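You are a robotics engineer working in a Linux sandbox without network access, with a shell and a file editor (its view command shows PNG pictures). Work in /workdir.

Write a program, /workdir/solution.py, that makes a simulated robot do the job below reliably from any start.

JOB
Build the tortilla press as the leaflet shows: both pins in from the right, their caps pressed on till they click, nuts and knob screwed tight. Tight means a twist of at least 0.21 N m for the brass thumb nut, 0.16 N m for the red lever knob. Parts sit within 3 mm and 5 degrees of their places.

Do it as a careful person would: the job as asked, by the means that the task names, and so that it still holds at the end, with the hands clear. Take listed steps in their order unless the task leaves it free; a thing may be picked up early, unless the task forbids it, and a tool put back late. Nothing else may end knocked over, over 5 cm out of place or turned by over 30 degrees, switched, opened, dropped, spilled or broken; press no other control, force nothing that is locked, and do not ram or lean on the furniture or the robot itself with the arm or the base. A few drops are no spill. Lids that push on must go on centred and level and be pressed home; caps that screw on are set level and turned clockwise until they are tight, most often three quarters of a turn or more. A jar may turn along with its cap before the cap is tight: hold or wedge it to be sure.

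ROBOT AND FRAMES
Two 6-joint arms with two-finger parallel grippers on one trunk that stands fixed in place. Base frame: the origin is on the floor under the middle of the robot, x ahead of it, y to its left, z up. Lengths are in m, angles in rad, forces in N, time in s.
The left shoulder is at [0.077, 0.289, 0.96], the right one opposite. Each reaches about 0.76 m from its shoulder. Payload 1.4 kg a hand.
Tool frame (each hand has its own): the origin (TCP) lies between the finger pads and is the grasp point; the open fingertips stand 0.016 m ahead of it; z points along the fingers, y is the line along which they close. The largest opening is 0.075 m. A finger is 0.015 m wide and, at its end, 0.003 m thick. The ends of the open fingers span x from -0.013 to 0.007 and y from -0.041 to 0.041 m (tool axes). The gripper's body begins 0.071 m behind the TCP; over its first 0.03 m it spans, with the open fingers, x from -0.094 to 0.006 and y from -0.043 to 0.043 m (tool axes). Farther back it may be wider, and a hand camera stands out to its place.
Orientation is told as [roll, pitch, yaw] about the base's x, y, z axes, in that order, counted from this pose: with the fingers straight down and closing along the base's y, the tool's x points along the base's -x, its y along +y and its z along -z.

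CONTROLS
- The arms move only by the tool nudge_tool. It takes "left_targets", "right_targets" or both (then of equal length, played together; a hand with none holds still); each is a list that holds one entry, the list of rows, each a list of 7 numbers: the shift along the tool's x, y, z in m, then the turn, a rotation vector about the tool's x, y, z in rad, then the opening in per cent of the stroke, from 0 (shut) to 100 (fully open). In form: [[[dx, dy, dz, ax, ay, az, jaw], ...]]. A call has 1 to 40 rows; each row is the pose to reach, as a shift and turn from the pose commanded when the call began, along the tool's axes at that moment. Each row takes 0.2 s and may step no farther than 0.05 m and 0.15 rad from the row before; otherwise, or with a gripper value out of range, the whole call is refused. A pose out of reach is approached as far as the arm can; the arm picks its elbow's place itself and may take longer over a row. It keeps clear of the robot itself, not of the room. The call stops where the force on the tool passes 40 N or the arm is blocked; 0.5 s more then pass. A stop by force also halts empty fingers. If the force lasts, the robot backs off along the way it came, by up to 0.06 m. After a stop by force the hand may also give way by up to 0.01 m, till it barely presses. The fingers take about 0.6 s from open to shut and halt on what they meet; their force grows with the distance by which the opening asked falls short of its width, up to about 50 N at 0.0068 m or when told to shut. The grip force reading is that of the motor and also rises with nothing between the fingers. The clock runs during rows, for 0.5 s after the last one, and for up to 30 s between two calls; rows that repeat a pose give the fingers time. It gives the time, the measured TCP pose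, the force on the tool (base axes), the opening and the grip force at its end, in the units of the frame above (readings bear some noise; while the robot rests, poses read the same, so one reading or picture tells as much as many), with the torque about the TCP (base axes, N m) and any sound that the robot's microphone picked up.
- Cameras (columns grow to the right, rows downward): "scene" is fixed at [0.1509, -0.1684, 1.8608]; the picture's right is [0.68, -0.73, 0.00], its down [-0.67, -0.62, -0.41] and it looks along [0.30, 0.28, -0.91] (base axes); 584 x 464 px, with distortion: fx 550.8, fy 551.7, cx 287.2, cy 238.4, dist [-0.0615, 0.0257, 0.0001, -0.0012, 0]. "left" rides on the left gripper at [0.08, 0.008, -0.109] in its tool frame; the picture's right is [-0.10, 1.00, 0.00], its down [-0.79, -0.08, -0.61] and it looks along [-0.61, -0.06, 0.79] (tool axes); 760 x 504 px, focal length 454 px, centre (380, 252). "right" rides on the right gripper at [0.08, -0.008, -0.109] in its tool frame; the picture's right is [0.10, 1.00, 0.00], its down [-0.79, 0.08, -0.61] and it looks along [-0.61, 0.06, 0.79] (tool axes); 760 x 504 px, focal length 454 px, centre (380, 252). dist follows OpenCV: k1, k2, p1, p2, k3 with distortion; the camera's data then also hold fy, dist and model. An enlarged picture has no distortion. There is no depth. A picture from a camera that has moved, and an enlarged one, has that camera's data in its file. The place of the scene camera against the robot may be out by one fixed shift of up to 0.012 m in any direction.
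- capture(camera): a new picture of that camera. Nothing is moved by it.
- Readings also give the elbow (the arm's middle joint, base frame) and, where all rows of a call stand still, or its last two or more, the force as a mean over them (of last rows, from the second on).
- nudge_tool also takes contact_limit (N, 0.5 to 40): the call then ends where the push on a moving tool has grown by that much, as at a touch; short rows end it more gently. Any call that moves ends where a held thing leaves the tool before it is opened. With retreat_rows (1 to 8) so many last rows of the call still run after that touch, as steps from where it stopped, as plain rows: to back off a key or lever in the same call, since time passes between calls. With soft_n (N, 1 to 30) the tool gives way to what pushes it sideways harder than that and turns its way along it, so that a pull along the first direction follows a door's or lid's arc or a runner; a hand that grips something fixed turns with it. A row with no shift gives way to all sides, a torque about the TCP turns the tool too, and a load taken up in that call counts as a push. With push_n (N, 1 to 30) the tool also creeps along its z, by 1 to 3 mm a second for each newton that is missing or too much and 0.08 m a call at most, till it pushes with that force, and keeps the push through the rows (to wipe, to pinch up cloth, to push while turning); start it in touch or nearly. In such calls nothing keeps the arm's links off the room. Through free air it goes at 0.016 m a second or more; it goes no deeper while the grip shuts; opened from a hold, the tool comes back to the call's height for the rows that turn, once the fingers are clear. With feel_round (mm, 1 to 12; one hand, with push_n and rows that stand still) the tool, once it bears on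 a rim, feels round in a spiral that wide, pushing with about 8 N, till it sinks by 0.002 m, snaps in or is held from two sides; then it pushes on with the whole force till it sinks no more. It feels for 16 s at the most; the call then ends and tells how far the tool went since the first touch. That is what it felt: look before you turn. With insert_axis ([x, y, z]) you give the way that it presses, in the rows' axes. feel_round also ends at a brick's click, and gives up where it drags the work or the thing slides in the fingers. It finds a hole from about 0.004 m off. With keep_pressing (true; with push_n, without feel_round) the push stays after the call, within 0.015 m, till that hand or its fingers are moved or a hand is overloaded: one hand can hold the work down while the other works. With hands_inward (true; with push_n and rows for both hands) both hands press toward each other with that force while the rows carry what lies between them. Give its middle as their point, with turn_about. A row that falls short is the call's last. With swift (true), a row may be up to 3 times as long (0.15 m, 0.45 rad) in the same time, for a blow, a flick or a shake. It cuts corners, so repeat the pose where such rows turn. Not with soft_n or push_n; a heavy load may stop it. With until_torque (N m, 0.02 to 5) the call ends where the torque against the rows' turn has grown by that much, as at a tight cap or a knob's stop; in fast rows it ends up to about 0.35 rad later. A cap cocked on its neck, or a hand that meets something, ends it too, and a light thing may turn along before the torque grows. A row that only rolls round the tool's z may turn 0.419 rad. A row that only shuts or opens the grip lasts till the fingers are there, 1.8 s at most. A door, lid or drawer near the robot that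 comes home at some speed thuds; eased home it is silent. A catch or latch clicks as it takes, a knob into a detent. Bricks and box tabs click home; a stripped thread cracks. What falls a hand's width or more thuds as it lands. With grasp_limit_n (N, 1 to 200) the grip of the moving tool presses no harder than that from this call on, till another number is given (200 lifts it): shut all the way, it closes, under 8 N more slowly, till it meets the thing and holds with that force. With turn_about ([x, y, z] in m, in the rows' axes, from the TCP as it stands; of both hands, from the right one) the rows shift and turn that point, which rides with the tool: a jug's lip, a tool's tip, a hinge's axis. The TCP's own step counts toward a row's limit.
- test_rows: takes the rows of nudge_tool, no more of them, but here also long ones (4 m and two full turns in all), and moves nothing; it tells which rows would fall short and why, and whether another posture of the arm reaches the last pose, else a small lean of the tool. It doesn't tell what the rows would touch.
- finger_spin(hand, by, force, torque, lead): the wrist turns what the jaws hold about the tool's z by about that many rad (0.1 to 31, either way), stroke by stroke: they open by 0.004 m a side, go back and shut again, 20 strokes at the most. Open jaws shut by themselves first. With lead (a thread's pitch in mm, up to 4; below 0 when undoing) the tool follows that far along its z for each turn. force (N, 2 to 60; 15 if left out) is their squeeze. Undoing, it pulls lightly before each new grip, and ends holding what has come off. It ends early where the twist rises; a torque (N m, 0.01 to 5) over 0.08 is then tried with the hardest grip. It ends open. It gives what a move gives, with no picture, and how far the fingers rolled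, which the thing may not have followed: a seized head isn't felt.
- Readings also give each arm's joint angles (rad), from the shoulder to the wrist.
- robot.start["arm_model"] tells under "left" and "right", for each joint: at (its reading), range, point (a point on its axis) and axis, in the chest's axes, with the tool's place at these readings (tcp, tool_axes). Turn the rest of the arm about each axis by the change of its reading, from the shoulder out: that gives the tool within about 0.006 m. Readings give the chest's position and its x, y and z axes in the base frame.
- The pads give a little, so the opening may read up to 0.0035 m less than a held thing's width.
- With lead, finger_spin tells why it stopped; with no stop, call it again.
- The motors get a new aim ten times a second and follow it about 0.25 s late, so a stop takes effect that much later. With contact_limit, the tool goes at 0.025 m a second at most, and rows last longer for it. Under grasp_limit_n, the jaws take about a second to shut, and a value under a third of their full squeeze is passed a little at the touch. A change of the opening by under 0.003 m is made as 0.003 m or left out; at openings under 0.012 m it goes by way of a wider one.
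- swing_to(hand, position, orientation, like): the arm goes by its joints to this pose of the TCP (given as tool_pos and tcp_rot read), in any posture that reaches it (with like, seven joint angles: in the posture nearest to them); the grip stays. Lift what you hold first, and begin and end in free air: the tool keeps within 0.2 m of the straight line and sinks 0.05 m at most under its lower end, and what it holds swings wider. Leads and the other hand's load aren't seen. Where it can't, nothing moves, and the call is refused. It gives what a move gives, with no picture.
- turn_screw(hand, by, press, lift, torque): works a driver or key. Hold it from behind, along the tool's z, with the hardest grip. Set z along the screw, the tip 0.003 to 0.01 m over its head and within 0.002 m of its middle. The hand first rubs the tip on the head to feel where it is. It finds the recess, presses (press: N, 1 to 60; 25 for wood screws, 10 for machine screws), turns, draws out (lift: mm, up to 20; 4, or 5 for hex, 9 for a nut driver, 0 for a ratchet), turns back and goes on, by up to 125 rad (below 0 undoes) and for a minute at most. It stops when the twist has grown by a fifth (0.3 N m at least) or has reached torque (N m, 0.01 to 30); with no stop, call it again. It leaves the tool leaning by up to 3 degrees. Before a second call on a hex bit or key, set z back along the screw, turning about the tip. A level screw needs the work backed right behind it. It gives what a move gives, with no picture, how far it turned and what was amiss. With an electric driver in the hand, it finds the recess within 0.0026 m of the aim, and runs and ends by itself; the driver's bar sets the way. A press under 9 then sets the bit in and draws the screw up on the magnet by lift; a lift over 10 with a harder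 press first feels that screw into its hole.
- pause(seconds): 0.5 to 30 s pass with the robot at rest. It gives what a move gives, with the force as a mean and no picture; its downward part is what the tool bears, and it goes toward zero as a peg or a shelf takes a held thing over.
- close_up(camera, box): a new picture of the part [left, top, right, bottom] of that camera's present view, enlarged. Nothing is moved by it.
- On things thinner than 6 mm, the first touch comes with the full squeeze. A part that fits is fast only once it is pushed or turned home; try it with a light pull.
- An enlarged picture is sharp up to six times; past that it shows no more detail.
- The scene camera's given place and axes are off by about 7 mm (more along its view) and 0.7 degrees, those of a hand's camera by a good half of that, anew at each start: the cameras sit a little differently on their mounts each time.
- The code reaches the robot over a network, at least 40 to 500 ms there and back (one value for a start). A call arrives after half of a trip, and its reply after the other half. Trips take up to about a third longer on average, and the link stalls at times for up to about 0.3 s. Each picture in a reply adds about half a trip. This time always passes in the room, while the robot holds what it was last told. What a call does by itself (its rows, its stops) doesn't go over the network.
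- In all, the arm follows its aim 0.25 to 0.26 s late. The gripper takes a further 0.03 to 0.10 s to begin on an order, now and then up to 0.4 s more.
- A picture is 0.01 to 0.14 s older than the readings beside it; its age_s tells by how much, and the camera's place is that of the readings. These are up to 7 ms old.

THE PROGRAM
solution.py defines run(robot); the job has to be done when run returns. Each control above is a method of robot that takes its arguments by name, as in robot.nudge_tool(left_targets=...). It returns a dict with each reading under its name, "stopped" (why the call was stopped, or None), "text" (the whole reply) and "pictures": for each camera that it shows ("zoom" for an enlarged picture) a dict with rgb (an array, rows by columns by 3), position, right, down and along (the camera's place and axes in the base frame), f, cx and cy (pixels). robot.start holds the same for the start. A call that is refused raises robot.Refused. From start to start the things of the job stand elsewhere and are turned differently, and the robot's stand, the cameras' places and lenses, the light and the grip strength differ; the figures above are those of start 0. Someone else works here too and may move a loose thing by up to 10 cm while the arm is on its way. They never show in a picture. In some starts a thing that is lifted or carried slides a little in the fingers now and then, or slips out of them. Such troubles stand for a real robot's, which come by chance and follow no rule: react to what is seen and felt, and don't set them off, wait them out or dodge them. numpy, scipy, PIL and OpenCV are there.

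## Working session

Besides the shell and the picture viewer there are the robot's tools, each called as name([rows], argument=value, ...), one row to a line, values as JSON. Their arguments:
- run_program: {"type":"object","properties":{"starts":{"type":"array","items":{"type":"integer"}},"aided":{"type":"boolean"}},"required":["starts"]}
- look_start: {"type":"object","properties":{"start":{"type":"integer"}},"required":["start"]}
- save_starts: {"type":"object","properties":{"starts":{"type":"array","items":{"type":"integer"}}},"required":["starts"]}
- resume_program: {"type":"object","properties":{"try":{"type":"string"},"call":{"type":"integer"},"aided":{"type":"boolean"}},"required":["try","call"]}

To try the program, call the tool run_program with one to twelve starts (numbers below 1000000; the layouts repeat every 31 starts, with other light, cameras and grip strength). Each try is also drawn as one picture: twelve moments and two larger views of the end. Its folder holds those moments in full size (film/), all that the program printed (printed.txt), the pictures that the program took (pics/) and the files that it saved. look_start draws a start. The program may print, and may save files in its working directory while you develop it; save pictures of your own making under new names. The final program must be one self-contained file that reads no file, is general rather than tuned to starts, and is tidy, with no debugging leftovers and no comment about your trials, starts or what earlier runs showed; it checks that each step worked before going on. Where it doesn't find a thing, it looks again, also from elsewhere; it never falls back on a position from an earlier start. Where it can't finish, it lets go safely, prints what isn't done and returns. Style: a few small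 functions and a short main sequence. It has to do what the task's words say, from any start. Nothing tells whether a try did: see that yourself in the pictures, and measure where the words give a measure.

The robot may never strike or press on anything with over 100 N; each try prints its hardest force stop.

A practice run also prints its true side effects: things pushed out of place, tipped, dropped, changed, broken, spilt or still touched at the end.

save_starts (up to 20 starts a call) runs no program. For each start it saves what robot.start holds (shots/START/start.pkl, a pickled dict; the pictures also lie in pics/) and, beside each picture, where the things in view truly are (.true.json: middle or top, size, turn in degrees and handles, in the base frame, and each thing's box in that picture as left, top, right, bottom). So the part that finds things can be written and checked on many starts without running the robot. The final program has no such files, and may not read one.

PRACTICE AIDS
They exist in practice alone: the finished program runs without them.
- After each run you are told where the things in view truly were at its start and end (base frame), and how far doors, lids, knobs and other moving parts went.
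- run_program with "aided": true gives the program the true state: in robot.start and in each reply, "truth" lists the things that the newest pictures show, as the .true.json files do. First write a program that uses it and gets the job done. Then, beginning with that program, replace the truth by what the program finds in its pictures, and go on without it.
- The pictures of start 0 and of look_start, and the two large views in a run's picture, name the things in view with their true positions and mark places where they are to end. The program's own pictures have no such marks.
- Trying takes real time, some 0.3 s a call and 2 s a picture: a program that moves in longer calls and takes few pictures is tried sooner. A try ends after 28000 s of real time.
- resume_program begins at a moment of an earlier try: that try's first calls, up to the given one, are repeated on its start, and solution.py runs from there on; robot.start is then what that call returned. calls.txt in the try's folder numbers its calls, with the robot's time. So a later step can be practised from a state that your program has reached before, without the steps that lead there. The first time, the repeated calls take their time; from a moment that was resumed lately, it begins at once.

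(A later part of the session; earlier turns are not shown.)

```bash
cd /workdir && ls -la && cat build.py lib.py && wc -l src/*.py
```

```text
total 128
drwxr-xr-x  8 agent agent  4096 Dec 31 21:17 .
drwxr-xr-x 22 root  root   4096 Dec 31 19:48 ..
-rw-r--r--  1 agent agent   254 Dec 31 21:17 build.py
-rw-r--r--  1 agent agent  1469 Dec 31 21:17 exp_survey.py
-rw-r--r--  1 agent agent   168 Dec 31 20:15 lib.py
-rw-r--r--  1 agent agent   571 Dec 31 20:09 mont.py
drwxr-xr-x  3 agent agent  4096 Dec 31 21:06 old
-rw-r--r--  1 agent agent   570 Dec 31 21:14 ov.py
-rw-r--r--  1 agent agent  2677 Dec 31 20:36 params.json
drwxr-xr-x  2 agent agent  4096 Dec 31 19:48 pics
drwxr-xr-x 15 agent agent  4096 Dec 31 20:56 runs
drwxr-xr-x 18 agent agent  4096 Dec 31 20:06 shots
-rw-r--r--  1 agent agent 50881 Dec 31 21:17 solution.py
drwxr-xr-x  2 agent agent  4096 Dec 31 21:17 src
drwxr-xr-x  3 agent agent  4096 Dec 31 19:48 start0
-rw-r--r--  1 agent agent  1938 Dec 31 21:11 tfind.py
-rw-r--r--  1 agent agent   299 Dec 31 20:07 tl.py
-rw-r--r--  1 agent agent  1413 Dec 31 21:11 tpaint.py
-rw-r--r--  1 agent agent  2990 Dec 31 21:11 ttrack.py
import glob,sys
s='\n'.join(open(f).read().strip('\n')+'\n\n' for f in sorted(glob.glob('/workdir/src/*.py'))).rstrip('\n')+'\n'
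for f in sys.argv[1:]: s+='\n\n'+open(f).read()
open('/workdir/solution.py','w').write(s)
print(len(s.splitlines()),'lines')
import glob
for _f in sorted(glob.glob('/workdir/src/*.py')):
    exec(compile(open(_f).read(),_f,'exec'))
np.set_printoptions(precision=4,suppress=True,linewidth=170)
   94 src/a_geom.py
   67 src/b_kin.py
  132 src/c_shape.py
   86 src/d_parts.py
  199 src/e_view.py
  183 src/f_arm.py
  141 src/g_plan.py
  114 src/h_cell.py
 1016 total
```

```bash
cd /workdir && cat src/a_geom.py src/b_kin.py src/c_shape.py
```

```text
"""Builds the tortilla press with two soft arms, guided by the cameras on their hands.

Models of the parts are fitted to the edges in each picture. One Kalman filter holds the poses of the
parts together with the errors of the arms and cameras. Grasps, regrasps and paths are planned on it.
"""
from itertools import product

import cv2
import numpy as np
from scipy.linalg import block_diag
from scipy.spatial import ConvexHull
from scipy.spatial.transform import Rotation

X, Y, Z = np.eye(3)
MM, DEG = .001, np.pi / 180
TABLE, BOARD = .74, .748
RANDOM = np.random.default_rng(0)


class Trouble(Exception):
    """A step did not work out."""


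# ---------------------------------------------------------------- poses

def norm(v):
    return np.linalg.norm(v, axis=-1)


def unit(v):
    return v / np.maximum(norm(v), 1e-12)[..., None]


def wrap(angle):
    return (angle + np.pi) % (2 * np.pi) - np.pi


def pose(shift=(0, 0, 0), turn=(0, 0, 0)):
    T = np.eye(4)
    T[:3, :3] = cv2.Rodrigues(np.array(turn, float))[0]
    T[:3, 3] = shift
    return T


def frame(origin, y, z):
    """The pose at origin with this z axis and, as nearly as may be, this y axis."""
    z = unit(np.array(z, float))
    x = unit(np.cross(y, z))
    T = np.tile(np.eye(4), x.shape[:-1] + (1, 1))
    T[..., :3, :] = np.stack(np.broadcast_arrays(x, np.cross(z, x), z, origin), axis=-1)
    return T


def spin(axis, angles, about=(0, 0, 0)):
    """The turn about an axis through a point, for each of the angles."""
    K = np.zeros((4, 4))
    K[:3] = np.c_[np.cross(np.eye(3), axis), np.cross(about, axis)]
    angles = np.asarray(angles)[..., None, None]
    return np.eye(4) + np.sin(angles) * K + (1 - np.cos(angles)) * (K @ K)


def inv(T):
    return np.linalg.inv(T)


def place(T, points):
    points = np.asarray(points)
    return points @ T[..., :3, :3].swapaxes(-1, -2) + (T[..., None, :3, 3] if points.ndim > 1 else T[..., :3, 3])


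def twist(T):
    return np.r_[T[:3, 3], Rotation.from_matrix(T[:3, :3]).as_rotvec()]


def nudged(T, change):
    return T @ pose(change[:3], change[3:])


def line(A, B, steps):
    return np.array([nudged(A, twist(inv(A) @ B) * k / steps) for k in range(1, steps + 1)])


def adjoint(T):
    R = T[:3, :3]
    return np.block([[R, np.cross(np.eye(3), T[:3, 3]) @ R], [0 * R, R]])


def spread(shift, turn):
    """The covariance of a pose, from standard deviations in mm and degrees."""
    return np.diag(np.r_[np.broadcast_to(shift, 3) * MM, np.broadcast_to(turn, 3) * DEG] ** 2)


DOWN = frame([0, 0, 0], Y, -Z)


# ---------------------------------------------------------------- arm kinematics
# Joint angles count from the posture with the upper arm upright and the tool straight down.

SHOULDER = {"left": np.array([.06, .3, .96]), "right": np.array([.06, -.3, .96])}
MOUNT = {"left": pose([.08, .008, -.109], [-.49679, -.54725, 1.60224]),
         "right": pose([.08, -.008, -.109], [-.53427, -.48408, 1.41584])}
POINTS = np.array([[0, 0, 0], [.02, 0, 0], [.02, 0, .264], [.265, 0, .324], [.265, 0, .25], [.265, 0, .2147]])
AXES = np.array([Z, Y, Y, Y, X, Z])
LIMITS = np.array([[-2.5, 2.5], [-1.536, 2.059], [-1.08, 1.483], [-3.107, -.035], [-1.536, 1.536], [-2.059, 2.059]])
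TOOL = pose([.221, 0, .0837]) @ DOWN
WRIST = place(inv(TOOL), POINTS[4])
MASSES = [0, 1.2, .9, .45, .4, .7]
CENTRES = np.array([[0, 0, 0], [.02, 0, .13], [.14, 0, .31], [.28, 0, .29], [.265, 0, .24], [.265, 0, .17]])
STIFFNESS = np.array([370, 370, 370, 14, 14, 13.])
FRICTION = np.array([.7, 1.3, .7, 3, 3.5, 3.5]) * 1e-3


def links(side, q):
    """The motion of each of the six links away from the rest posture."""
    chain = [pose(SHOULDER[side])]
    for j in range(6):
        chain.append(chain[-1] @ spin(AXES[j], q[..., j], POINTS[j]))
    return chain[1:]


def tool_pose(side, q):
    return links(side, q)[5] @ TOOL


def joint_twists(side, q):
    """For each joint, how it moves the tool: shift at the base's origin, then turn."""
    chain = links(side, q)
    axes = np.stack([T[..., :3, :3] @ axis for T, axis in zip(chain, AXES)], axis=-2)
    points = np.stack([place(T, point) for T, point in zip(chain, POINTS)], axis=-2)
    return np.concatenate([np.cross(points, axes), axes], axis=-1)


def wrench(point, force):
    return np.concatenate(np.broadcast_arrays(force, np.cross(point, force)), axis=-1)


def own_torques(side, q):
    """The torque that the arm's own weight puts on each joint."""
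    weights = [wrench(place(T, c), -9.81 * m * Z) for T, c, m in zip(links(side, q), CENTRES, MASSES)]
    return (joint_twists(side, q) * np.cumsum(weights[::-1], axis=0)[::-1]).sum(1)


def joints_for(side, T):
    """The elbow-up joint angles for tool poses; those out of reach give a stretched elbow."""
    x, y, z = np.moveaxis(place(T, WRIST) - SHOULDER[side], -1, 0)
    q1 = np.arctan2(y, x)
    R = spin(Z, -q1) @ T @ DOWN
    pitch = np.arctan2(R[..., 0, 2], R[..., 2, 2])
    r, h = np.hypot(x, y) - .02 + .074 * np.sin(pitch), z + .074 * np.cos(pitch)
    upper, fore = .264, np.hypot(.245, .06)
    bend = np.arccos(np.clip((r * r + h * h - upper ** 2 - fore ** 2) / (2 * upper * fore), -1, 1))
    q2 = np.arctan2(r, h) - np.arctan2(fore * np.sin(bend), upper + fore * np.cos(bend))
    q3 = bend - np.arctan2(.245, .06)
    q5, q6 = -np.arcsin(np.clip(R[..., 1, 2], -1, 1)), np.arctan2(R[..., 1, 0], R[..., 1, 1])
    return np.stack([q1, q2, q3, wrap(pitch - q2 - q3), q5, q6], axis=-1)


def room(q):
    """How far the joints stay from the nearest limit."""
    return np.minimum(q - LIMITS[:, 0], LIMITS[:, 1] - q).min(-1)


# ---------------------------------------------------------------- shapes, their outlines and what they hide

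class Shape:
    """Boxes (low, high, bevel), rods (axis, end, length, radius, bevels), other convex solids (corners),
    rims of holes or drawn rings (axis, middle, radius, facing) and plain edges (from, to), all in mm."""

    def __init__(self, boxes=(), rods=(), hulls=(), rings=(), edges=(), grain=8):
        solids = [list(product(*zip(low, high))) for low, high, _ in boxes]
        solids += [rod_corners(*rod[:4]) for rod in rods] + list(hulls)
        solids = [ConvexHull(np.array(corners) * MM) for corners in solids]
        self.planes = [np.unique(solid.equations.round(7), axis=0) for solid in solids]
        self.slack = [(.3 * np.max(part[-1]) + .3) * MM for part in (*boxes, *rods)] + [-MM] * len(hulls)
        self.corners = np.concatenate([solid.points for solid in solids] + [np.array(ends) * MM for ends in edges])
        self.middle = (self.corners.min(0) + self.corners.max(0)) / 2
        self.radius = norm(self.corners - self.middle).max()
        self.skin = np.concatenate([surface(solid, grain * MM) for solid in solids] or [self.corners])
        rows = [row for box in boxes for row in box_edges(*box)] + [row for rod in rods for row in rod_edges(*rod)]
        rows += [circle(*ring, flat=True) for ring in rings] + [plain_edge(*np.array(ends)) for ends in edges]
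        if rows:
            self.at, self.along, self.n1, self.n2, self.bevel, self.flank = map(np.concatenate, zip(*rows))

    def outline(self, eye):
        """Points and directions of the edges that face the eye."""
        view = unit(eye - self.at)
        faces = ((self.n1 * view).sum(1) > .04).astype(int) + ((self.n2 * view).sum(1) > .04)
        across, out = unit(np.cross(self.along, view)), unit(self.n1 + self.n2)
        way = np.where((faces == 2)[:, None], out, across * np.sign((across * out).sum(1))[:, None])
        way = np.where((self.flank == 0)[:, None], way, across * self.flank[:, None])
        keep = (faces > 0) | (self.flank != 0)
        return (self.at + way * self.bevel[:, None])[keep], self.along[keep]

    def hides(self, points, eye):
        """Which of the points lie behind this shape."""
        hidden = np.zeros(len(points), bool)
        for planes, slack in zip(self.planes, self.slack):
            a = planes[:, :3] @ points.T + planes[:, 3:] + slack
            b = planes[:, :3] @ eye[:, None] + planes[:, 3:] + slack
            t = a / (a - b + 1e-12)
            hidden |= np.where(a > b, t, 0).max(0, initial=0) < np.where(a < b, t, 1).min(0, initial=1)
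        return hidden

    def distance(self, points):
        """About how far each point lies outside the shape."""
        return np.min([(planes[:, :3] @ points.T + planes[:, 3:]).max(0) for planes in self.planes], axis=0)


def surface(solid, step):
    points = []
    for corners in solid.points[solid.simplices]:
        n = int(norm(corners - np.roll(corners, 1, 0)).max() / step * 1.5) + 1
        shares = np.array([(i, j, n - i - j) for i in range(n + 1) for j in range(n + 1 - i)]) / n
        points.append(shares @ corners)
    points = np.concatenate([solid.points, *points])
    return points[np.unique(np.round(points / step), axis=0, return_index=True)[1]]


def rod_corners(k, end, length, r):
    return place(spin(np.eye(3)[k], np.arange(16) * np.pi / 8), np.outer([0, length], np.eye(3)[k])
                 + np.eye(3)[k - 1] * r).reshape(-1, 3) + end


def stations(low, high, step=3):
    n = max(3, round((high - low) / step))
    return low + (np.arange(n) + .5) * (high - low) / n


def edge_row(at, along, n1, n2, bevel=0, flank=0):
    """Points on an edge, the faces that meet there and its rounding; a flank is an edge from every side."""
    vectors = [np.broadcast_to(v, at.shape) for v in (along, n1, n2)]
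    return [at * MM, *vectors, np.full(len(at), bevel * MM), np.full(len(at), flank)]


def plain_edge(a, b):
    return edge_row(a + np.outer(stations(0, norm(b - a), 1.5), unit(b - a)), unit(b - a), X, X, flank=1)


def box_edges(low, high, bevel):
    ends = np.array([low, high], float) + [[bevel], [-bevel]]
    for k, a, b in np.ndindex(3, 2, 2):
        along, u, v = np.roll(np.eye(3), -k, axis=0)
        at = np.outer(stations(*ends[:, k]), along) + ends[a] * u + ends[b] * v
        yield edge_row(at, along, u * (2 * a - 1), v * (2 * b - 1), bevel)


def circle(k, middle, r, facing, bevel=0, flat=False):
    axis, u, v = np.roll(np.eye(3), -k, axis=0)
    angles = stations(0, 2 * np.pi, min(3 / r, .2))
    radial = np.outer(np.cos(angles), u) + np.outer(np.sin(angles), v)
    at = middle + radial * (r - bevel) - axis * facing * bevel
    return edge_row(at, np.cross(axis, radial), axis * facing if flat else radial, axis * facing, bevel)


def rod_edges(k, end, length, r, bevels):
    axis, (first, last) = np.eye(3)[k], np.broadcast_to(bevels, 2)
    at = end + np.outer(stations(first, length - last, 1.5), axis)
    return [circle(k, np.array(end), r, -1, first), circle(k, end + axis * length, r, 1, last),
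            edge_row(at, axis, X, X, r, 1), edge_row(at, axis, X, X, r, -1)]


def finger(s):
    tip, waist, root = ([(6.5, 0, z), (6.5, s * thick, z), (front, 0, z), (front, s * thick / 2, z)]
                        for z, front, thick in ((15, -5.5, 1.9), (-13.5, -30, 6.5), (-52, -65, 22)))
    shape = Shape(hulls=[tip + waist, waist + root, list(product((-96, 7), (0, s * 22), (-72, -52)))], grain=6)
    shape.skin = shape.skin[RANDOM.random(len(shape.skin)) < .035 / norm(shape.skin - TIP * Z + 1e-9) - .1]
    return shape


def finger_edges(s):
    back = [(6.36, s * 1.89, 13), (6.52, s * 6.46, -13.46), (6.88, s * 22.13, -51.69)]
    return Shape(edges=[back[:2], back[1:], [(-6.12, s * -.85, 13.07), (-51.03, s * 1.78, -36.92)]])


BOTH = (-1, 1)
TIP = .015
FINGER, FINGER_EDGES = ({s: make(s) for s in BOTH} for make in (finger, finger_edges))
PALM = Shape([((-96, -48, -90), (7, 48, -71), 0)], [(2, (-44, 0, -200), 112, 31, 0)], grain=18)
LENS = Shape([((64, -24, -126), (96, 24, -93), 0)], grain=14,
             hulls=[[*product((-20,), (-12, 12), (-175, -135)), *product((80,), (-18, 18), (-130, -108))]])
LIMBS = {1: Shape(rods=[(2, (20, 0, -30), 335, 48, 0)], grain=35),
         2: Shape(hulls=[[*rod_corners(0, (-20, 0, 264), 40, 46), *rod_corners(0, (265, 0, 324), 40, 42)]], grain=35),
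         3: Shape([((230, -42, 215), (305, 42, 360), 0)], grain=30)}


def hand_solids(T, width):
    return [(LENS, T), (PALM, T)] + [(FINGER[s], T @ pose(s * width / 2 * Y)) for s in BOTH]


def arm_solids(side, q, width):
    chain = links(side, q)
    return hand_solids(chain[5] @ TOOL, width) + [(shape, chain[j]) for j, shape in LIMBS.items()]
```

```bash
cd /workdir && cat src/d_parts.py src/e_view.py
```

```text
# ---------------------------------------------------------------- the parts
# Sizes in mm. Each part goes into its place along its own -z; on the press, x points to the hinge, y to the left.

class Kind:
    def __init__(self, shape, paint, mass=0., sites=(), rests=(np.eye(4),), entry=0, lead=(0, 0, 0), turns=1):
        """A site is a point to grip, the axis to close along and the width there. The entry is how far from its
        place the part first meets its mate, and the lead where. It looks the same in so many turns about z."""
        self.shape, self.paint, self.mass, self.rests = shape, np.array(paint), mass, rests
        self.entry, self.lead, self.is_round = entry * MM, np.array(lead) * MM, turns == ROUND
        self.likes = spin(Z, np.arange(turns) * 2 * np.pi / turns)
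        cloud = RANDOM.uniform(shape.corners.min(0), shape.corners.max(0), (6000, 3))
        inside = cloud[shape.distance(cloud) < 0]
        self.centre = inside.mean(0) * [not self.is_round, not self.is_round, 1]
        self.core = inside[shape.distance(inside) < -.0015][:40]
        self.grasps = [grasp for site in sites for grasp in grasps_at(self, *site)]


class Grasp:
    def __init__(self, tool, width, cost):
        self.tool, self.width, self.cost = tool, width, cost
        self.opening = min(width + .016, .075)


def grasps_at(kind, point, axis, width):
    """Tool poses in the part's frame, for each lean of the fingers and each depth of their bite."""
    site = frame(np.array(point) * MM, axis, Z)
    patch = place(site, list(product(np.linspace(-.012, .012, 9) * (not kind.is_round), [0], np.linspace(-.012, .012, 25))))
    patch = patch[kind.shape.distance(patch + axis * (width / 2 - 2) * MM) < 0]
    for lean, flip, bite in product(range(15, 150, 15) if kind.is_round else range(-60, 75, 15), (0, np.pi), (0, 4, 7, 11, 15)):
        tool = site @ spin(Y, lean * DEG) @ spin(Z, flip) @ DOWN @ pose((bite * MM - TIP) * Z)
        x, _, z = place(inv(tool), patch).T
        touch = np.mean((z < TIP - MM) & (x < .0055) & (x > .9 * (z - TIP) - .0045))
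        hand = np.concatenate([place(T, shape.skin) for shape, T in hand_solids(tool, (width + 8) * MM)])
        if touch > .12 and kind.shape.distance(hand).min() > .0015:
            yield Grasp(tool, width * MM, .12 / touch + 4 * norm(site[:2, 3] - kind.centre[:2]))


def lying(height, tilt=90):
    return pose([0, 0, height * MM], Y * tilt * DEG)


def pin(length, mass):
    shape = Shape(rods=[(2, (0, 0, 0), 15.8, 9.3, .6), (2, (0, 0, 2.7 - length), length - 1.7, 3.9, 0)],
                  rings=[(2, (0, 0, -length), 2.3, -1)])
    return Kind(shape, STEEL, mass, [((0, 0, 8), Y, 18.6)], [lying(9.3, 90 - 5.4 / length / DEG)],
                length, (0, 0, -length), ROUND)


ROUND = 24
DARK, LIGHT, STEEL, RED, BRASS = (.55, .42), (.47, .8), (.1, .12), (1.35, .18), (.35, 1.4)
BASE = Kind(Shape(
    [((-132, -85, 0), (111.8, 85, 30.3), 2), ((107.4, -63, 29), (114.9, 63, 41.8), .5),
     ((83.2, 62, 29), (114.9, 85, 54), .5), ((83.2, -85, 29), (114.9, -62, 54), .5)],
    [(2, (-110, 68 * s, 29), 34.5, 3.9, 0) for s in BOTH],
    rings=[(1, (95, y * s, 42.1), 4.6, out * s) for s in BOTH for y, out in ((85, 1), (62, -1))]
    + [(2, (-110, 68 * s, 64.2), 3, 1) for s in BOTH] + [(2, (0, 0, 30.3), 70, 1)]), DARK)
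PLATE = Kind(Shape(
    [((-79.5, -80, 0), (80.1, 80, 22), 1.5), ((-75.1, -20, 19), (65.4, 20, 39.8), 1.5),
     ((77, -61.1, 2.7), (88, 61.1, 20.7), .3)],
    [(1, (95, -61.1, 12.1), 122.2, 11.5, .3)] + [(2, (x, 0, 39), 12.2, 3.85, 0) for x in (12.1, 40.1)],
    rings=[(1, (95, 61.1 * s, 12.1), 4.4, s) for s in BOTH] + [(2, (x, 0, 52.2), 2.8, 1) for x in (12.1, 40.1)]),
    DARK, .45, [((8, 0, 31), Y, 40)], entry=23, lead=(95, 0, 0))
BLOCK = Kind(Shape([((-27, -18, 0), (27, 18, 21.7), .5)], rings=[(2, (14 * s, 0, 21.7), 4.7, 1) for s in BOTH]),
             LIGHT, .03, [((0, 0, 11), Y, 36), ((0, 0, 11), X, 54)], entry=12.4, turns=2)
FORK = Kind(Shape(
    [((-20, -85, 0), (20, 85, 12), .5), ((4.7, -17, 11), (17.8, 17, 61.8), .5),
     ((-17.8, 15.8, 11), (17.8, 30, 93.2), .5), ((-17.8, -30, 11), (17.8, -15.8, 93.2), .5)],
    rings=[(1, (0, y * s, 75.5), 4.6, out * s) for s in BOTH for y, out in ((30, 1), (15.8, -1))]
    + [(2, (0, 68 * s, 12), 4.7, 1) for s in BOTH]),
    LIGHT, .12, [((0, 0, 80), Y, 60)] + [((0, 23 * s, 80), X, 35.6) for s in BOTH], entry=34)
LEVER = Kind(Shape(
    [((7.8, -14.8, -12.1), (249.6, 14.8, 12.1), 1.5)],
    [(1, (0, -14.8, 0), 29.6, 12.9, .3), (2, (228.7, 0, 11), 14.5, 3.9, 0)],
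    rings=[(1, (0, 14.8 * s, 0), 4.5, s) for s in BOTH] + [(2, (228.7, 0, 26.2), 3, 1)]),
    DARK, .12, [((x, 0, 0), Y, 29.6) for x in (120, 85, 155)], [pose(Z * .0125)], entry=31)
LONG_PIN, SHORT_PIN = pin(184.7, .1), pin(74.5, .06)
CAP = Kind(Shape(rods=[(2, (0, 0, 0), 19.1, 9, 0), (2, (0, 0, 18), 4.1, 5.9, 0)], rings=[(2, (0, 0, 0), 4.2, -1)]),
           RED, .005, [((0, 0, 11), Y, 18)], [lying(9), np.eye(4)], entry=14.6, turns=ROUND)
NUT = Kind(Shape(rods=[(2, (0, 0, 0), 9, 8.9, .3), (2, (0, 0, 8), 12.2, 13.8, .3)],
                 rings=[(2, (0, 0, 20.2), 4.2, 1), (2, (0, 0, 0), 4.2, -1)]),
           BRASS, .05, [((0, 0, 14), Y, 27.4)], [np.eye(4), lying(13.4), lying(20.2, 180)], entry=22, turns=ROUND)
KNOB = Kind(Shape(rods=[(2, (0, 0, 0), 17, 10, .3), (2, (0, 0, 15.8), 25.4, 17, (5, 7.4))],
                  rings=[(2, (0, 0, 0), 4.2, -1)]),
            RED, .03, [((0, 0, 27), Y, 34)], [lying(18.8, 95), np.eye(4)], entry=14, turns=ROUND)


# ---------------------------------------------------------------- pictures

class View:
    size, f, centre = np.array([760, 504]), 453.5, np.array([380, 252])

    def __init__(self, camera):
        self.camera = camera

    def project(self, points):
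        return points[..., :2] / np.maximum(points[..., 2:], .01) * self.f + self.centre

    def inside(self, pixels):
        return ((pixels > 3) & (pixels < self.size - 4)).all(-1)


class Picture(View):
    BINS = 8

    def __init__(self, data, camera):
        self.rgb, self.f, self.centre = data["rgb"], data["f"], np.array([data["cx"], data["cy"]])
        self.size, self.camera, self.maps = np.array(self.rgb.shape[1::-1]), camera, {}
        self.soft = cv2.GaussianBlur(self.rgb.astype(np.float32) + 30, (0, 0), .8)

    def index(self, pixels):
        at = np.clip(pixels + 1.5, 0, self.size + 1).astype(int)
        return at[..., 1], at[..., 0]

    def edge_maps(self, blur):
        """For each direction, how near an edge of that direction is, less what is usual thereabouts."""
        if 0 not in self.maps:
            gx, gy = (cv2.Sobel(np.log(self.soft), cv2.CV_32F, dx, 1 - dx, scale=1 / 8) for dx in (1, 0))
            xx, yy, xy = (cv2.GaussianBlur((a * b).sum(2), (0, 0), 1) for a, b in ((gx, gx), (gy, gy), (gx, gy)))
            power, angle = np.hypot(xx - yy, 2 * xy), np.arctan2(2 * xy, xx - yy)
            power = 120 * power / (power + .035 ** 2)
            self.maps[0] = [np.uint8(power * np.maximum(np.cos(angle - k * 2 * np.pi / self.BINS), 0) ** 3)
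                            for k in range(self.BINS)]
        if blur not in self.maps:
            disc = cv2.getStructuringElement(cv2.MORPH_ELLIPSE, (2 * (blur // 2) + 1,) * 2)
            near = [cv2.GaussianBlur(cv2.dilate(m, disc), (0, 0), blur / 2) for m in self.maps[0]]
            self.maps[blur] = np.array([np.pad(np.int8(m) - np.int8(cv2.blur(m, (41, 41)) // 2), 1) for m in near])
        return self.maps[blur]

    def edge_score(self, pixels, tangents, blur):
        k = np.round(np.arctan2(tangents[..., 0], -tangents[..., 1]) * self.BINS / np.pi).astype(int) % self.BINS
        return self.edge_maps(blur)[(k, *self.index(pixels))].mean(-1) / 120

    def paint_score(self, pixels, paint):
        """How well the colours at these pixels agree with a paint (logs of red over green and green over blue)."""
        if tuple(paint) not in self.maps:
            tint = -np.diff(np.log(np.maximum(self.soft - 22, 1)), axis=2)
            miss = norm(tint - np.clip(tint @ paint / (paint @ paint), .55, 1.3)[..., None] * paint)
            self.maps[tuple(paint)] = np.pad(np.uint8(255 * np.exp(-.5 * (miss / (.1 + .07 * norm(paint))) ** 2)), 1)
        return self.maps[tuple(paint)][self.index(pixels)].mean(-1) / 255

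    def edges_near(self, pixels, normals, reach=5):
        """Offsets along each normal, and the weight of the edge found there, if any."""
        steps = np.arange(-reach - 1.5, reach + 2, .5)
        profile = 0
        for k in (-1.5, 0, 1.5):
            at = (pixels + k * normals[:, ::-1] * [1, -1])[:, None] + normals[:, None] * steps[:, None]
            profile += cv2.remap(self.soft, np.float32(at), None, cv2.INTER_CUBIC, borderMode=cv2.BORDER_REPLICATE) / 3
        slope = norm(profile[:, 2:] - profile[:, :-2])
        a, b, c = slope[:, :-2], slope[:, 1:-1], slope[:, 2:]
        peak = (b > a) & (b >= c)
        offsets = steps[2:-2] + np.where(peak, .25 * (c - a) / np.maximum(2 * b - a - c, 1e-9), 0)
        contrast = b / profile[:, 2:-2].mean(2)
        return offsets, peak * contrast ** 2 / (contrast ** 2 + .04 ** 2)


def unhidden(points, eye, solids):
    """Which points the eye sees past the solids, each a shape and its pose."""
    free = np.ones(len(points), bool)
    for shape, T in solids:
        to_middle = place(T, shape.middle) - eye
        near = free & (norm(np.cross(unit(points - eye), to_middle)) < shape.radius)
        if near.any():
            free[near] = ~shape.hides(place(inv(T), points[near]), place(inv(T), eye))
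    return free


class Edges:
    """The visible edges of a shape in a picture, and how they move with a change of its pose."""

    def __init__(self, picture, shape, T, solids):
        eye, seen = picture.camera[:3, 3], inv(picture.camera) @ T
        at, along = shape.outline(place(inv(T), eye))
        p = place(seen, at)
        tangents = (picture.project(place(seen, at + along * 1e-4)) - picture.project(p)) * 1e4
        keep = picture.inside(picture.project(p)) & (p[:, 2] > .03) & (norm(tangents) * p[:, 2] > .25 * picture.f)
        keep[keep] = unhidden(place(T, at[keep]), eye, [(shape, T), *solids])
        self.at, p, self.tangents = at[keep], p[keep], unit(tangents[keep])
        self.pixels, self.normals, self.scale = picture.project(p), self.tangents[:, ::-1] * [1, -1], picture.f / p[:, 2]
        rates = ((self.normals @ np.eye(2, 3) - np.outer((self.normals * p[:, :2]).sum(1) / p[:, 2], Z))
                 * self.scale[:, None]) @ seen[:3, :3]
        self.rates = np.c_[rates, np.cross(self.at, rates)]
        self.seen = seen


def swarm(score, members, blurs, elite=40):
    """Breeds the members toward a better score, on ever sharper edge maps."""
    least = members.std(0) * .015
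    for blur in blurs:
        best = members[np.argsort(-score(members, blur))[:elite]]
        steps = (best[RANDOM.integers(0, elite, 700)] - best[RANDOM.integers(0, elite, 700)]) * .45
        members = np.r_[best, best[RANDOM.integers(0, elite, 700)] + steps + RANDOM.normal(size=steps.shape) * least]
    return members[0]


def rough_fit(picture, edges, prior):
    """The change of pose, drawn from the prior, that best lays the edges on those of the picture."""
    pick = RANDOM.permutation(len(edges.at))[:220]
    root = np.linalg.cholesky(prior + np.eye(6) * 1e-12)
    at = edges.at[pick]
    moves = np.array([np.broadcast_to(axis, at.shape) for axis in np.eye(3)] + [np.cross(axis, at) for axis in np.eye(3)])
    p = place(edges.seen, at)
    flow = (picture.project(p + 1e-4 * moves @ edges.seen[:3, :3].T) - edges.pixels[pick]) * 1e4
    flow = np.float32(root.T @ flow.reshape(6, -1))
    doubt = np.sqrt(np.mean(np.sum((edges.rates[pick] @ root) ** 2, axis=1)))

    def score(members, blur):
        pixels = np.float32(edges.pixels[pick]) + (np.float32(members) @ flow).reshape(len(members), -1, 2)
        return picture.edge_score(pixels, edges.tangents[pick], blur) - .003 * (members ** 2).sum(1)

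    blurs = [blur for blur in (14, 8, 8, 4, 4) if blur < 2 * doubt] + [2, 2]
    return root @ swarm(score, RANDOM.normal(size=(500 * len(blurs), 6)), blurs)


class Fit:
    """A shape fitted to a picture, starting from a pose and the covariance of that pose."""

    def __init__(self, picture, shape, T, prior, solids):
        self.change, self.share, self.count, self.pose, self.good = np.zeros(6), 0., 0, T, False
        weight = inv(prior + np.eye(6) * 1e-12)
        for width in (None, 2, 1.3, 1):
            edges = Edges(picture, shape, nudged(T, self.change), solids)
            if len(edges.at) < 20:
                self.share = 0.
                return
            if width is None:
                self.change = rough_fit(picture, edges, prior)
            else:
                self.refine(picture, edges, weight, width)
        self.pose, self.good = nudged(T, self.change), self.share > .6

    def refine(self, picture, edges, weight, width):
        offsets, strengths = picture.edges_near(edges.pixels, edges.normals)
        width = width * np.maximum(1, edges.scale[:, None] * .3 * MM)
        trust = min(.25, 40 / len(offsets)) / (.4 ** 2 + (edges.scale * .2 * MM) ** 2)
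        step = np.zeros(6)
        for _ in range(6):
            likely = strengths * np.exp(-.5 * ((offsets - (edges.rates @ step)[:, None]) / width) ** 2)
            total = likely.sum(1) + 1e-9
            found, matched = (likely * offsets).sum(1) / total, total / (total + .25)
            weighted = edges.rates.T * matched * trust
            self.info = weighted @ edges.rates
            self.pull = weighted @ found + self.info @ self.change
            step = np.linalg.solve(self.info + weight, self.pull) - self.change
        self.change = self.change + step
        self.share, self.count, self.edges = matched.mean(), len(matched), edges


def candidates(picture, kind, rest, allowed):
    """Poses on the table at which the part's top edges and colour best agree with the picture."""
    to_camera = inv(picture.camera)
    rest = pose(-place(rest, kind.shape.middle) * [1, 1, 0]) @ rest
    eye = place(inv(rest), Z * 9)
    at, along = kind.shape.outline(eye)
    pick = RANDOM.permutation(np.flatnonzero(~kind.shape.hides(at, eye) & (abs(along @ rest[2, :3]) < .9)))[:90]
    points = place(rest, np.r_[at[pick], at[pick] + along[pick] * MM, kind.core[:12]])

    def poses(members):
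        T = spin(Z, members[:, 2])
        T[:, :2, 3], T[:, 2, 3] = members[:, :2], BOARD - .003
        return T

    def score(members, blur):
        pixels = picture.project(place(np.float32(to_camera @ poses(members)), np.float32(points)))
        first, second, core = np.split(pixels, [len(pick), 2 * len(pick)], axis=1)
        return picture.edge_score(first, second - first, blur) + .25 * picture.paint_score(core, kind.paint)

    members = RANDOM.uniform([.15, -.5, -np.pi], [.8, .8, np.pi], (200000, 3))
    core = picture.project(place(to_camera @ poses(members), points[-6:]))
    members = members[(picture.paint_score(core, kind.paint) > .2) & allowed(members[:, :2])][:15000]
    steps = np.array([.004, .004, .004 / kind.shape.radius])
    for blur, kept in ((8, 60), (8, 30), (4, 15), (4, 8), (2, 3)):
        if len(members):
            best = distinct(members[np.argsort(-score(members, blur))], steps * 3, kept)
            members = np.r_[best, (best + RANDOM.normal(size=(60, *best.shape)) * steps * blur / 8).reshape(-1, 3)]
    return poses(members[:3]) @ rest


def distinct(ranked, apart, count):
    best = []
    while len(ranked) and len(best) < count:
        best.append(ranked[0])
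        ranked = ranked[(abs(wrap(ranked - ranked[0])) > apart).any(1)]
    return np.array(best)
```

```bash
cd /workdir && cat src/f_arm.py
```

```text
# ---------------------------------------------------------------- what is believed about parts and arms

class Belief:
    """The covariance of a Kalman filter, whose members keep their own means."""

    def __init__(self):
        self.cov, self.members = np.zeros((0, 0)), []

    def add(self, member, cov):
        first = len(self.cov)
        self.cov = block_diag(self.cov, cov)
        self.members.append(member)
        return slice(first, len(self.cov))

    def fade(self, slot, keep, cov):
        self.cov[slot] *= keep
        self.cov[:, slot] *= keep
        self.cov[slot, slot] += cov

    def update(self, rates, info, pull):
        cross = self.cov @ rates.T
        gain = cross @ inv(np.eye(len(info)) + info @ rates @ cross)
        self.cov -= gain @ info @ cross.T
        self.cov = (self.cov + self.cov.T) / 2
        for member in self.members:
            member.correct((gain @ pull)[member.slot])


class Thing:
    """Something with a pose, counted from its parent (a part or a hand) or else from the robot's base."""

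    def __init__(self, belief, name, kind=None):
        self.belief, self.name, self.kind = belief, name, kind
        self.parent, self.local, self.sure = None, None, False
        self.slot = belief.add(self, np.zeros((6, 6)))

    @property
    def pose(self):
        return self.parent.pose @ self.local if self.parent else self.local

    @property
    def middle(self):
        return place(self.pose, self.kind.shape.middle)

    def rates(self):
        rates = self.parent.rates() if self.parent else np.zeros((6, len(self.belief.cov)))
        rates[:, self.slot] += adjoint(self.pose)
        return rates

    def correct(self, change):
        if self.local is not None:
            self.local = nudged(self.local, change)

    def attach(self, parent, T, cov=np.zeros((6, 6))):
        self.parent, self.local = parent, inv(parent.pose) @ T if parent else T
        self.belief.fade(self.slot, 0, cov)

    def doubt(self, shift, turn, axes=None):
        self.belief.fade(self.slot, 1, part_spread(self.kind, self.pose, shift, turn, axes))


def part_spread(kind, T, shift, turn, axes=None):
    """Doubt about a part's pose, given in some axes (or the base's, at its middle), in the part's own axes."""
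    A = adjoint(inv(T) @ (pose(place(T, kind.shape.middle)) if axes is None else axes))
    A[5] *= not kind.is_round
    return A @ spread(shift, turn) @ A.T


class Arm:
    """Each joint truly stands off its reading by an offset, a flex under torque, backlash and a changing rest."""
    ERRORS = np.array([[0, -8, 0, 0, 0, 0], [0, 1, .1, 7, 6, 6], [1, 0, 0, 1.2, 1.7, .7], [0] * 6]) * 1e-3
    DOUBTS = np.array([[22, 14, 10, 28, 28, 55], [.5, .4, .6, 3, 5, 3], [.7, .3, .3, 1.5, 1.5, 1], [1.2, 1.2, 1.5, 3, 3, 3]]) * 1e-3

    def __init__(self, robot, side, belief):
        self.robot, self.side, self.belief = robot, side, belief
        self.errors, self.slot = self.ERRORS.copy(), belief.add(self, np.diag(self.DOUBTS.ravel() ** 2))
        self.q, self.way, self.trim, self.push, self.outside = None, *np.zeros((4, 6))
        self.held, self.carrying = None, False
        self.read(robot.start)
        self.command, self.adrift, self.jaw = tool_pose(side, self.q), True, self.width
        self.camera = Thing(belief, "camera")
        self.camera.attach(self, self.pose @ MOUNT[side], spread([2.8, 2.8, 3.8], .25))

    def read(self, reply):
        T = pose(reply[self.side + "_tool_pos"], Rotation.from_euler("xyz", reply[self.side + "_tcp_rot"]).as_rotvec())
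        q = joints_for(self.side, T @ DOWN)
        if self.q is not None:
            keep = np.exp(-norm(q - self.q) / .25)
            self.errors[3] *= keep
            self.belief.fade(slice(self.slot.stop - 6, self.slot.stop), keep, np.diag(self.DOUBTS[3] ** 2) * (1 - keep ** 2))
        self.q, self.width, self.reply = q, reply[self.side + "_grip_width"], reply
        self.factors = self.error_factors(q, self.outside)
        self.correct(np.zeros(24))

    def error_factors(self, q, outside):
        torques = own_torques(self.side, q) + outside
        return np.array([np.ones(6), torques, np.clip(torques / .1 - self.way, -1, 1), np.ones(6)])

    def correct(self, change):
        self.errors += change.reshape(4, 6)
        self.joints = self.q + (self.errors * self.factors).sum(0)
        self.pose = tool_pose(self.side, self.joints)

    def rates(self):
        rates = np.zeros((6, len(self.belief.cov)))
        rates[:, self.slot] = np.tile(joint_twists(self.side, self.joints).T, 4) * self.factors.ravel()
        return rates

    def room(self, T):
        return room(joints_for(self.side, T) - self.errors[0])

    def solids(self):
        return arm_solids(self.side, self.joints, self.width)

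    def picture(self, focus=None):
        """A new picture, enlarged round a point if that is far off."""
        depth = place(inv(self.camera.pose), focus) if focus is not None else np.zeros(3)
        if depth[2] < .19:
            self.read(self.robot.capture(camera=self.side))
            return Picture(self.reply["pictures"][self.side], self.camera.pose)
        half = View.centre * max(.15 / depth[2], .25)
        middle = np.clip(View.centre + View.f * depth[:2] / depth[2], half, View.size - half)
        self.read(self.robot.close_up(camera=self.side, box=np.r_[middle - half, middle + half].round().astype(int).tolist()))
        return Picture(self.reply["pictures"]["zoom"], self.camera.pose)

    def aims(self, path, push):
        """The commands that bring the soft joints truly along a path, under the load and a growing push."""
        aims = []
        for k, (before, q) in enumerate(zip([self.joints, *path], path), 1):
            load = -(self.push + (push - self.push) * k / len(path))
            if self.carrying:
                centre = place(tool_pose(self.side, q) @ self.held.local, self.held.kind.centre)
                load = load + wrench(centre, -9.81 * self.held.kind.mass * Z)
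            self.way = np.where(abs(q - before) > 7e-4, np.sign(q - before), self.way)
            self.outside = joint_twists(self.side, q) @ load
            reading = q - (self.errors * self.error_factors(q, self.outside)).sum(0)
            aims.append(reading - self.outside / STIFFNESS + FRICTION * self.way + self.trim)
        self.push = push
        return tool_pose(self.side, np.array(aims))

    def follow(self, path, jaw=None, push=np.zeros(6), rest=1, **stops):
        """Goes along a path of joint angles, one a row; jaw is the opening at its end, or for each row."""
        aims = self.aims(path, push)
        jaws = np.broadcast_to(self.jaw if jaw is None else jaw, len(aims))
        rows = []
        for before, aim, self.jaw in zip([self.command, *aims], aims, jaws):
            step = twist(inv(before) @ aim)
            rows += [(T, self.jaw) for T in line(before, aim, int(max(norm(step[:3]) / .045, norm(step[3:]) / .14)) + 1)]
        rows += rows[-1:] * rest
        while rows:
            now, rows = rows[:40], rows[40:]
            targets = [[*twist(inv(self.command) @ T).tolist(), float(np.clip(jaw / .00075, 0, 100))] for T, jaw in now]
            self.read(self.robot.nudge_tool(**{self.side + "_targets": [targets]}, **stops))
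            self.command = now[-1][0]
            if self.reply["stopped"]:
                self.command, self.adrift = tool_pose(self.side, self.q), True
                return False
        return True

    def move(self, T, speed=.02, **how):
        """Goes straight to a pose, at so many metres a row."""
        step = twist(inv(self.pose) @ T)
        steps = int(max(norm(step[:3]) / speed, norm(step[3:]) / (5 * speed))) + 1
        return self.follow(joints_for(self.side, line(self.pose, T, steps)), **how)

    def settle(self, T, point=(0, 0, .01), within=.5 * MM, **how):
        """Goes to a pose and trims the command till a point of the tool has truly got there."""
        for _ in range(5):
            self.move(T, **how)
            miss = norm(place(self.pose, point) - place(T, point))
            if miss < within and norm(twist(inv(T) @ self.pose)[3:]) < .012:
                break
            self.trim = np.clip(self.trim + .8 * (joints_for(self.side, T) - self.joints), -.06, .06)
        return miss

    def anchor(self):
        """In free air, makes the commanded pose known again."""
        T = self.command @ DOWN
        self.read(self.robot.swing_to(hand=self.side, position=T[:3, 3].tolist(), like=list(self.reply[self.side + "_joint angles"]),
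                                      orientation=Rotation.from_matrix(T[:3, :3]).as_euler("xyz").tolist()))
        self.adrift = False
```

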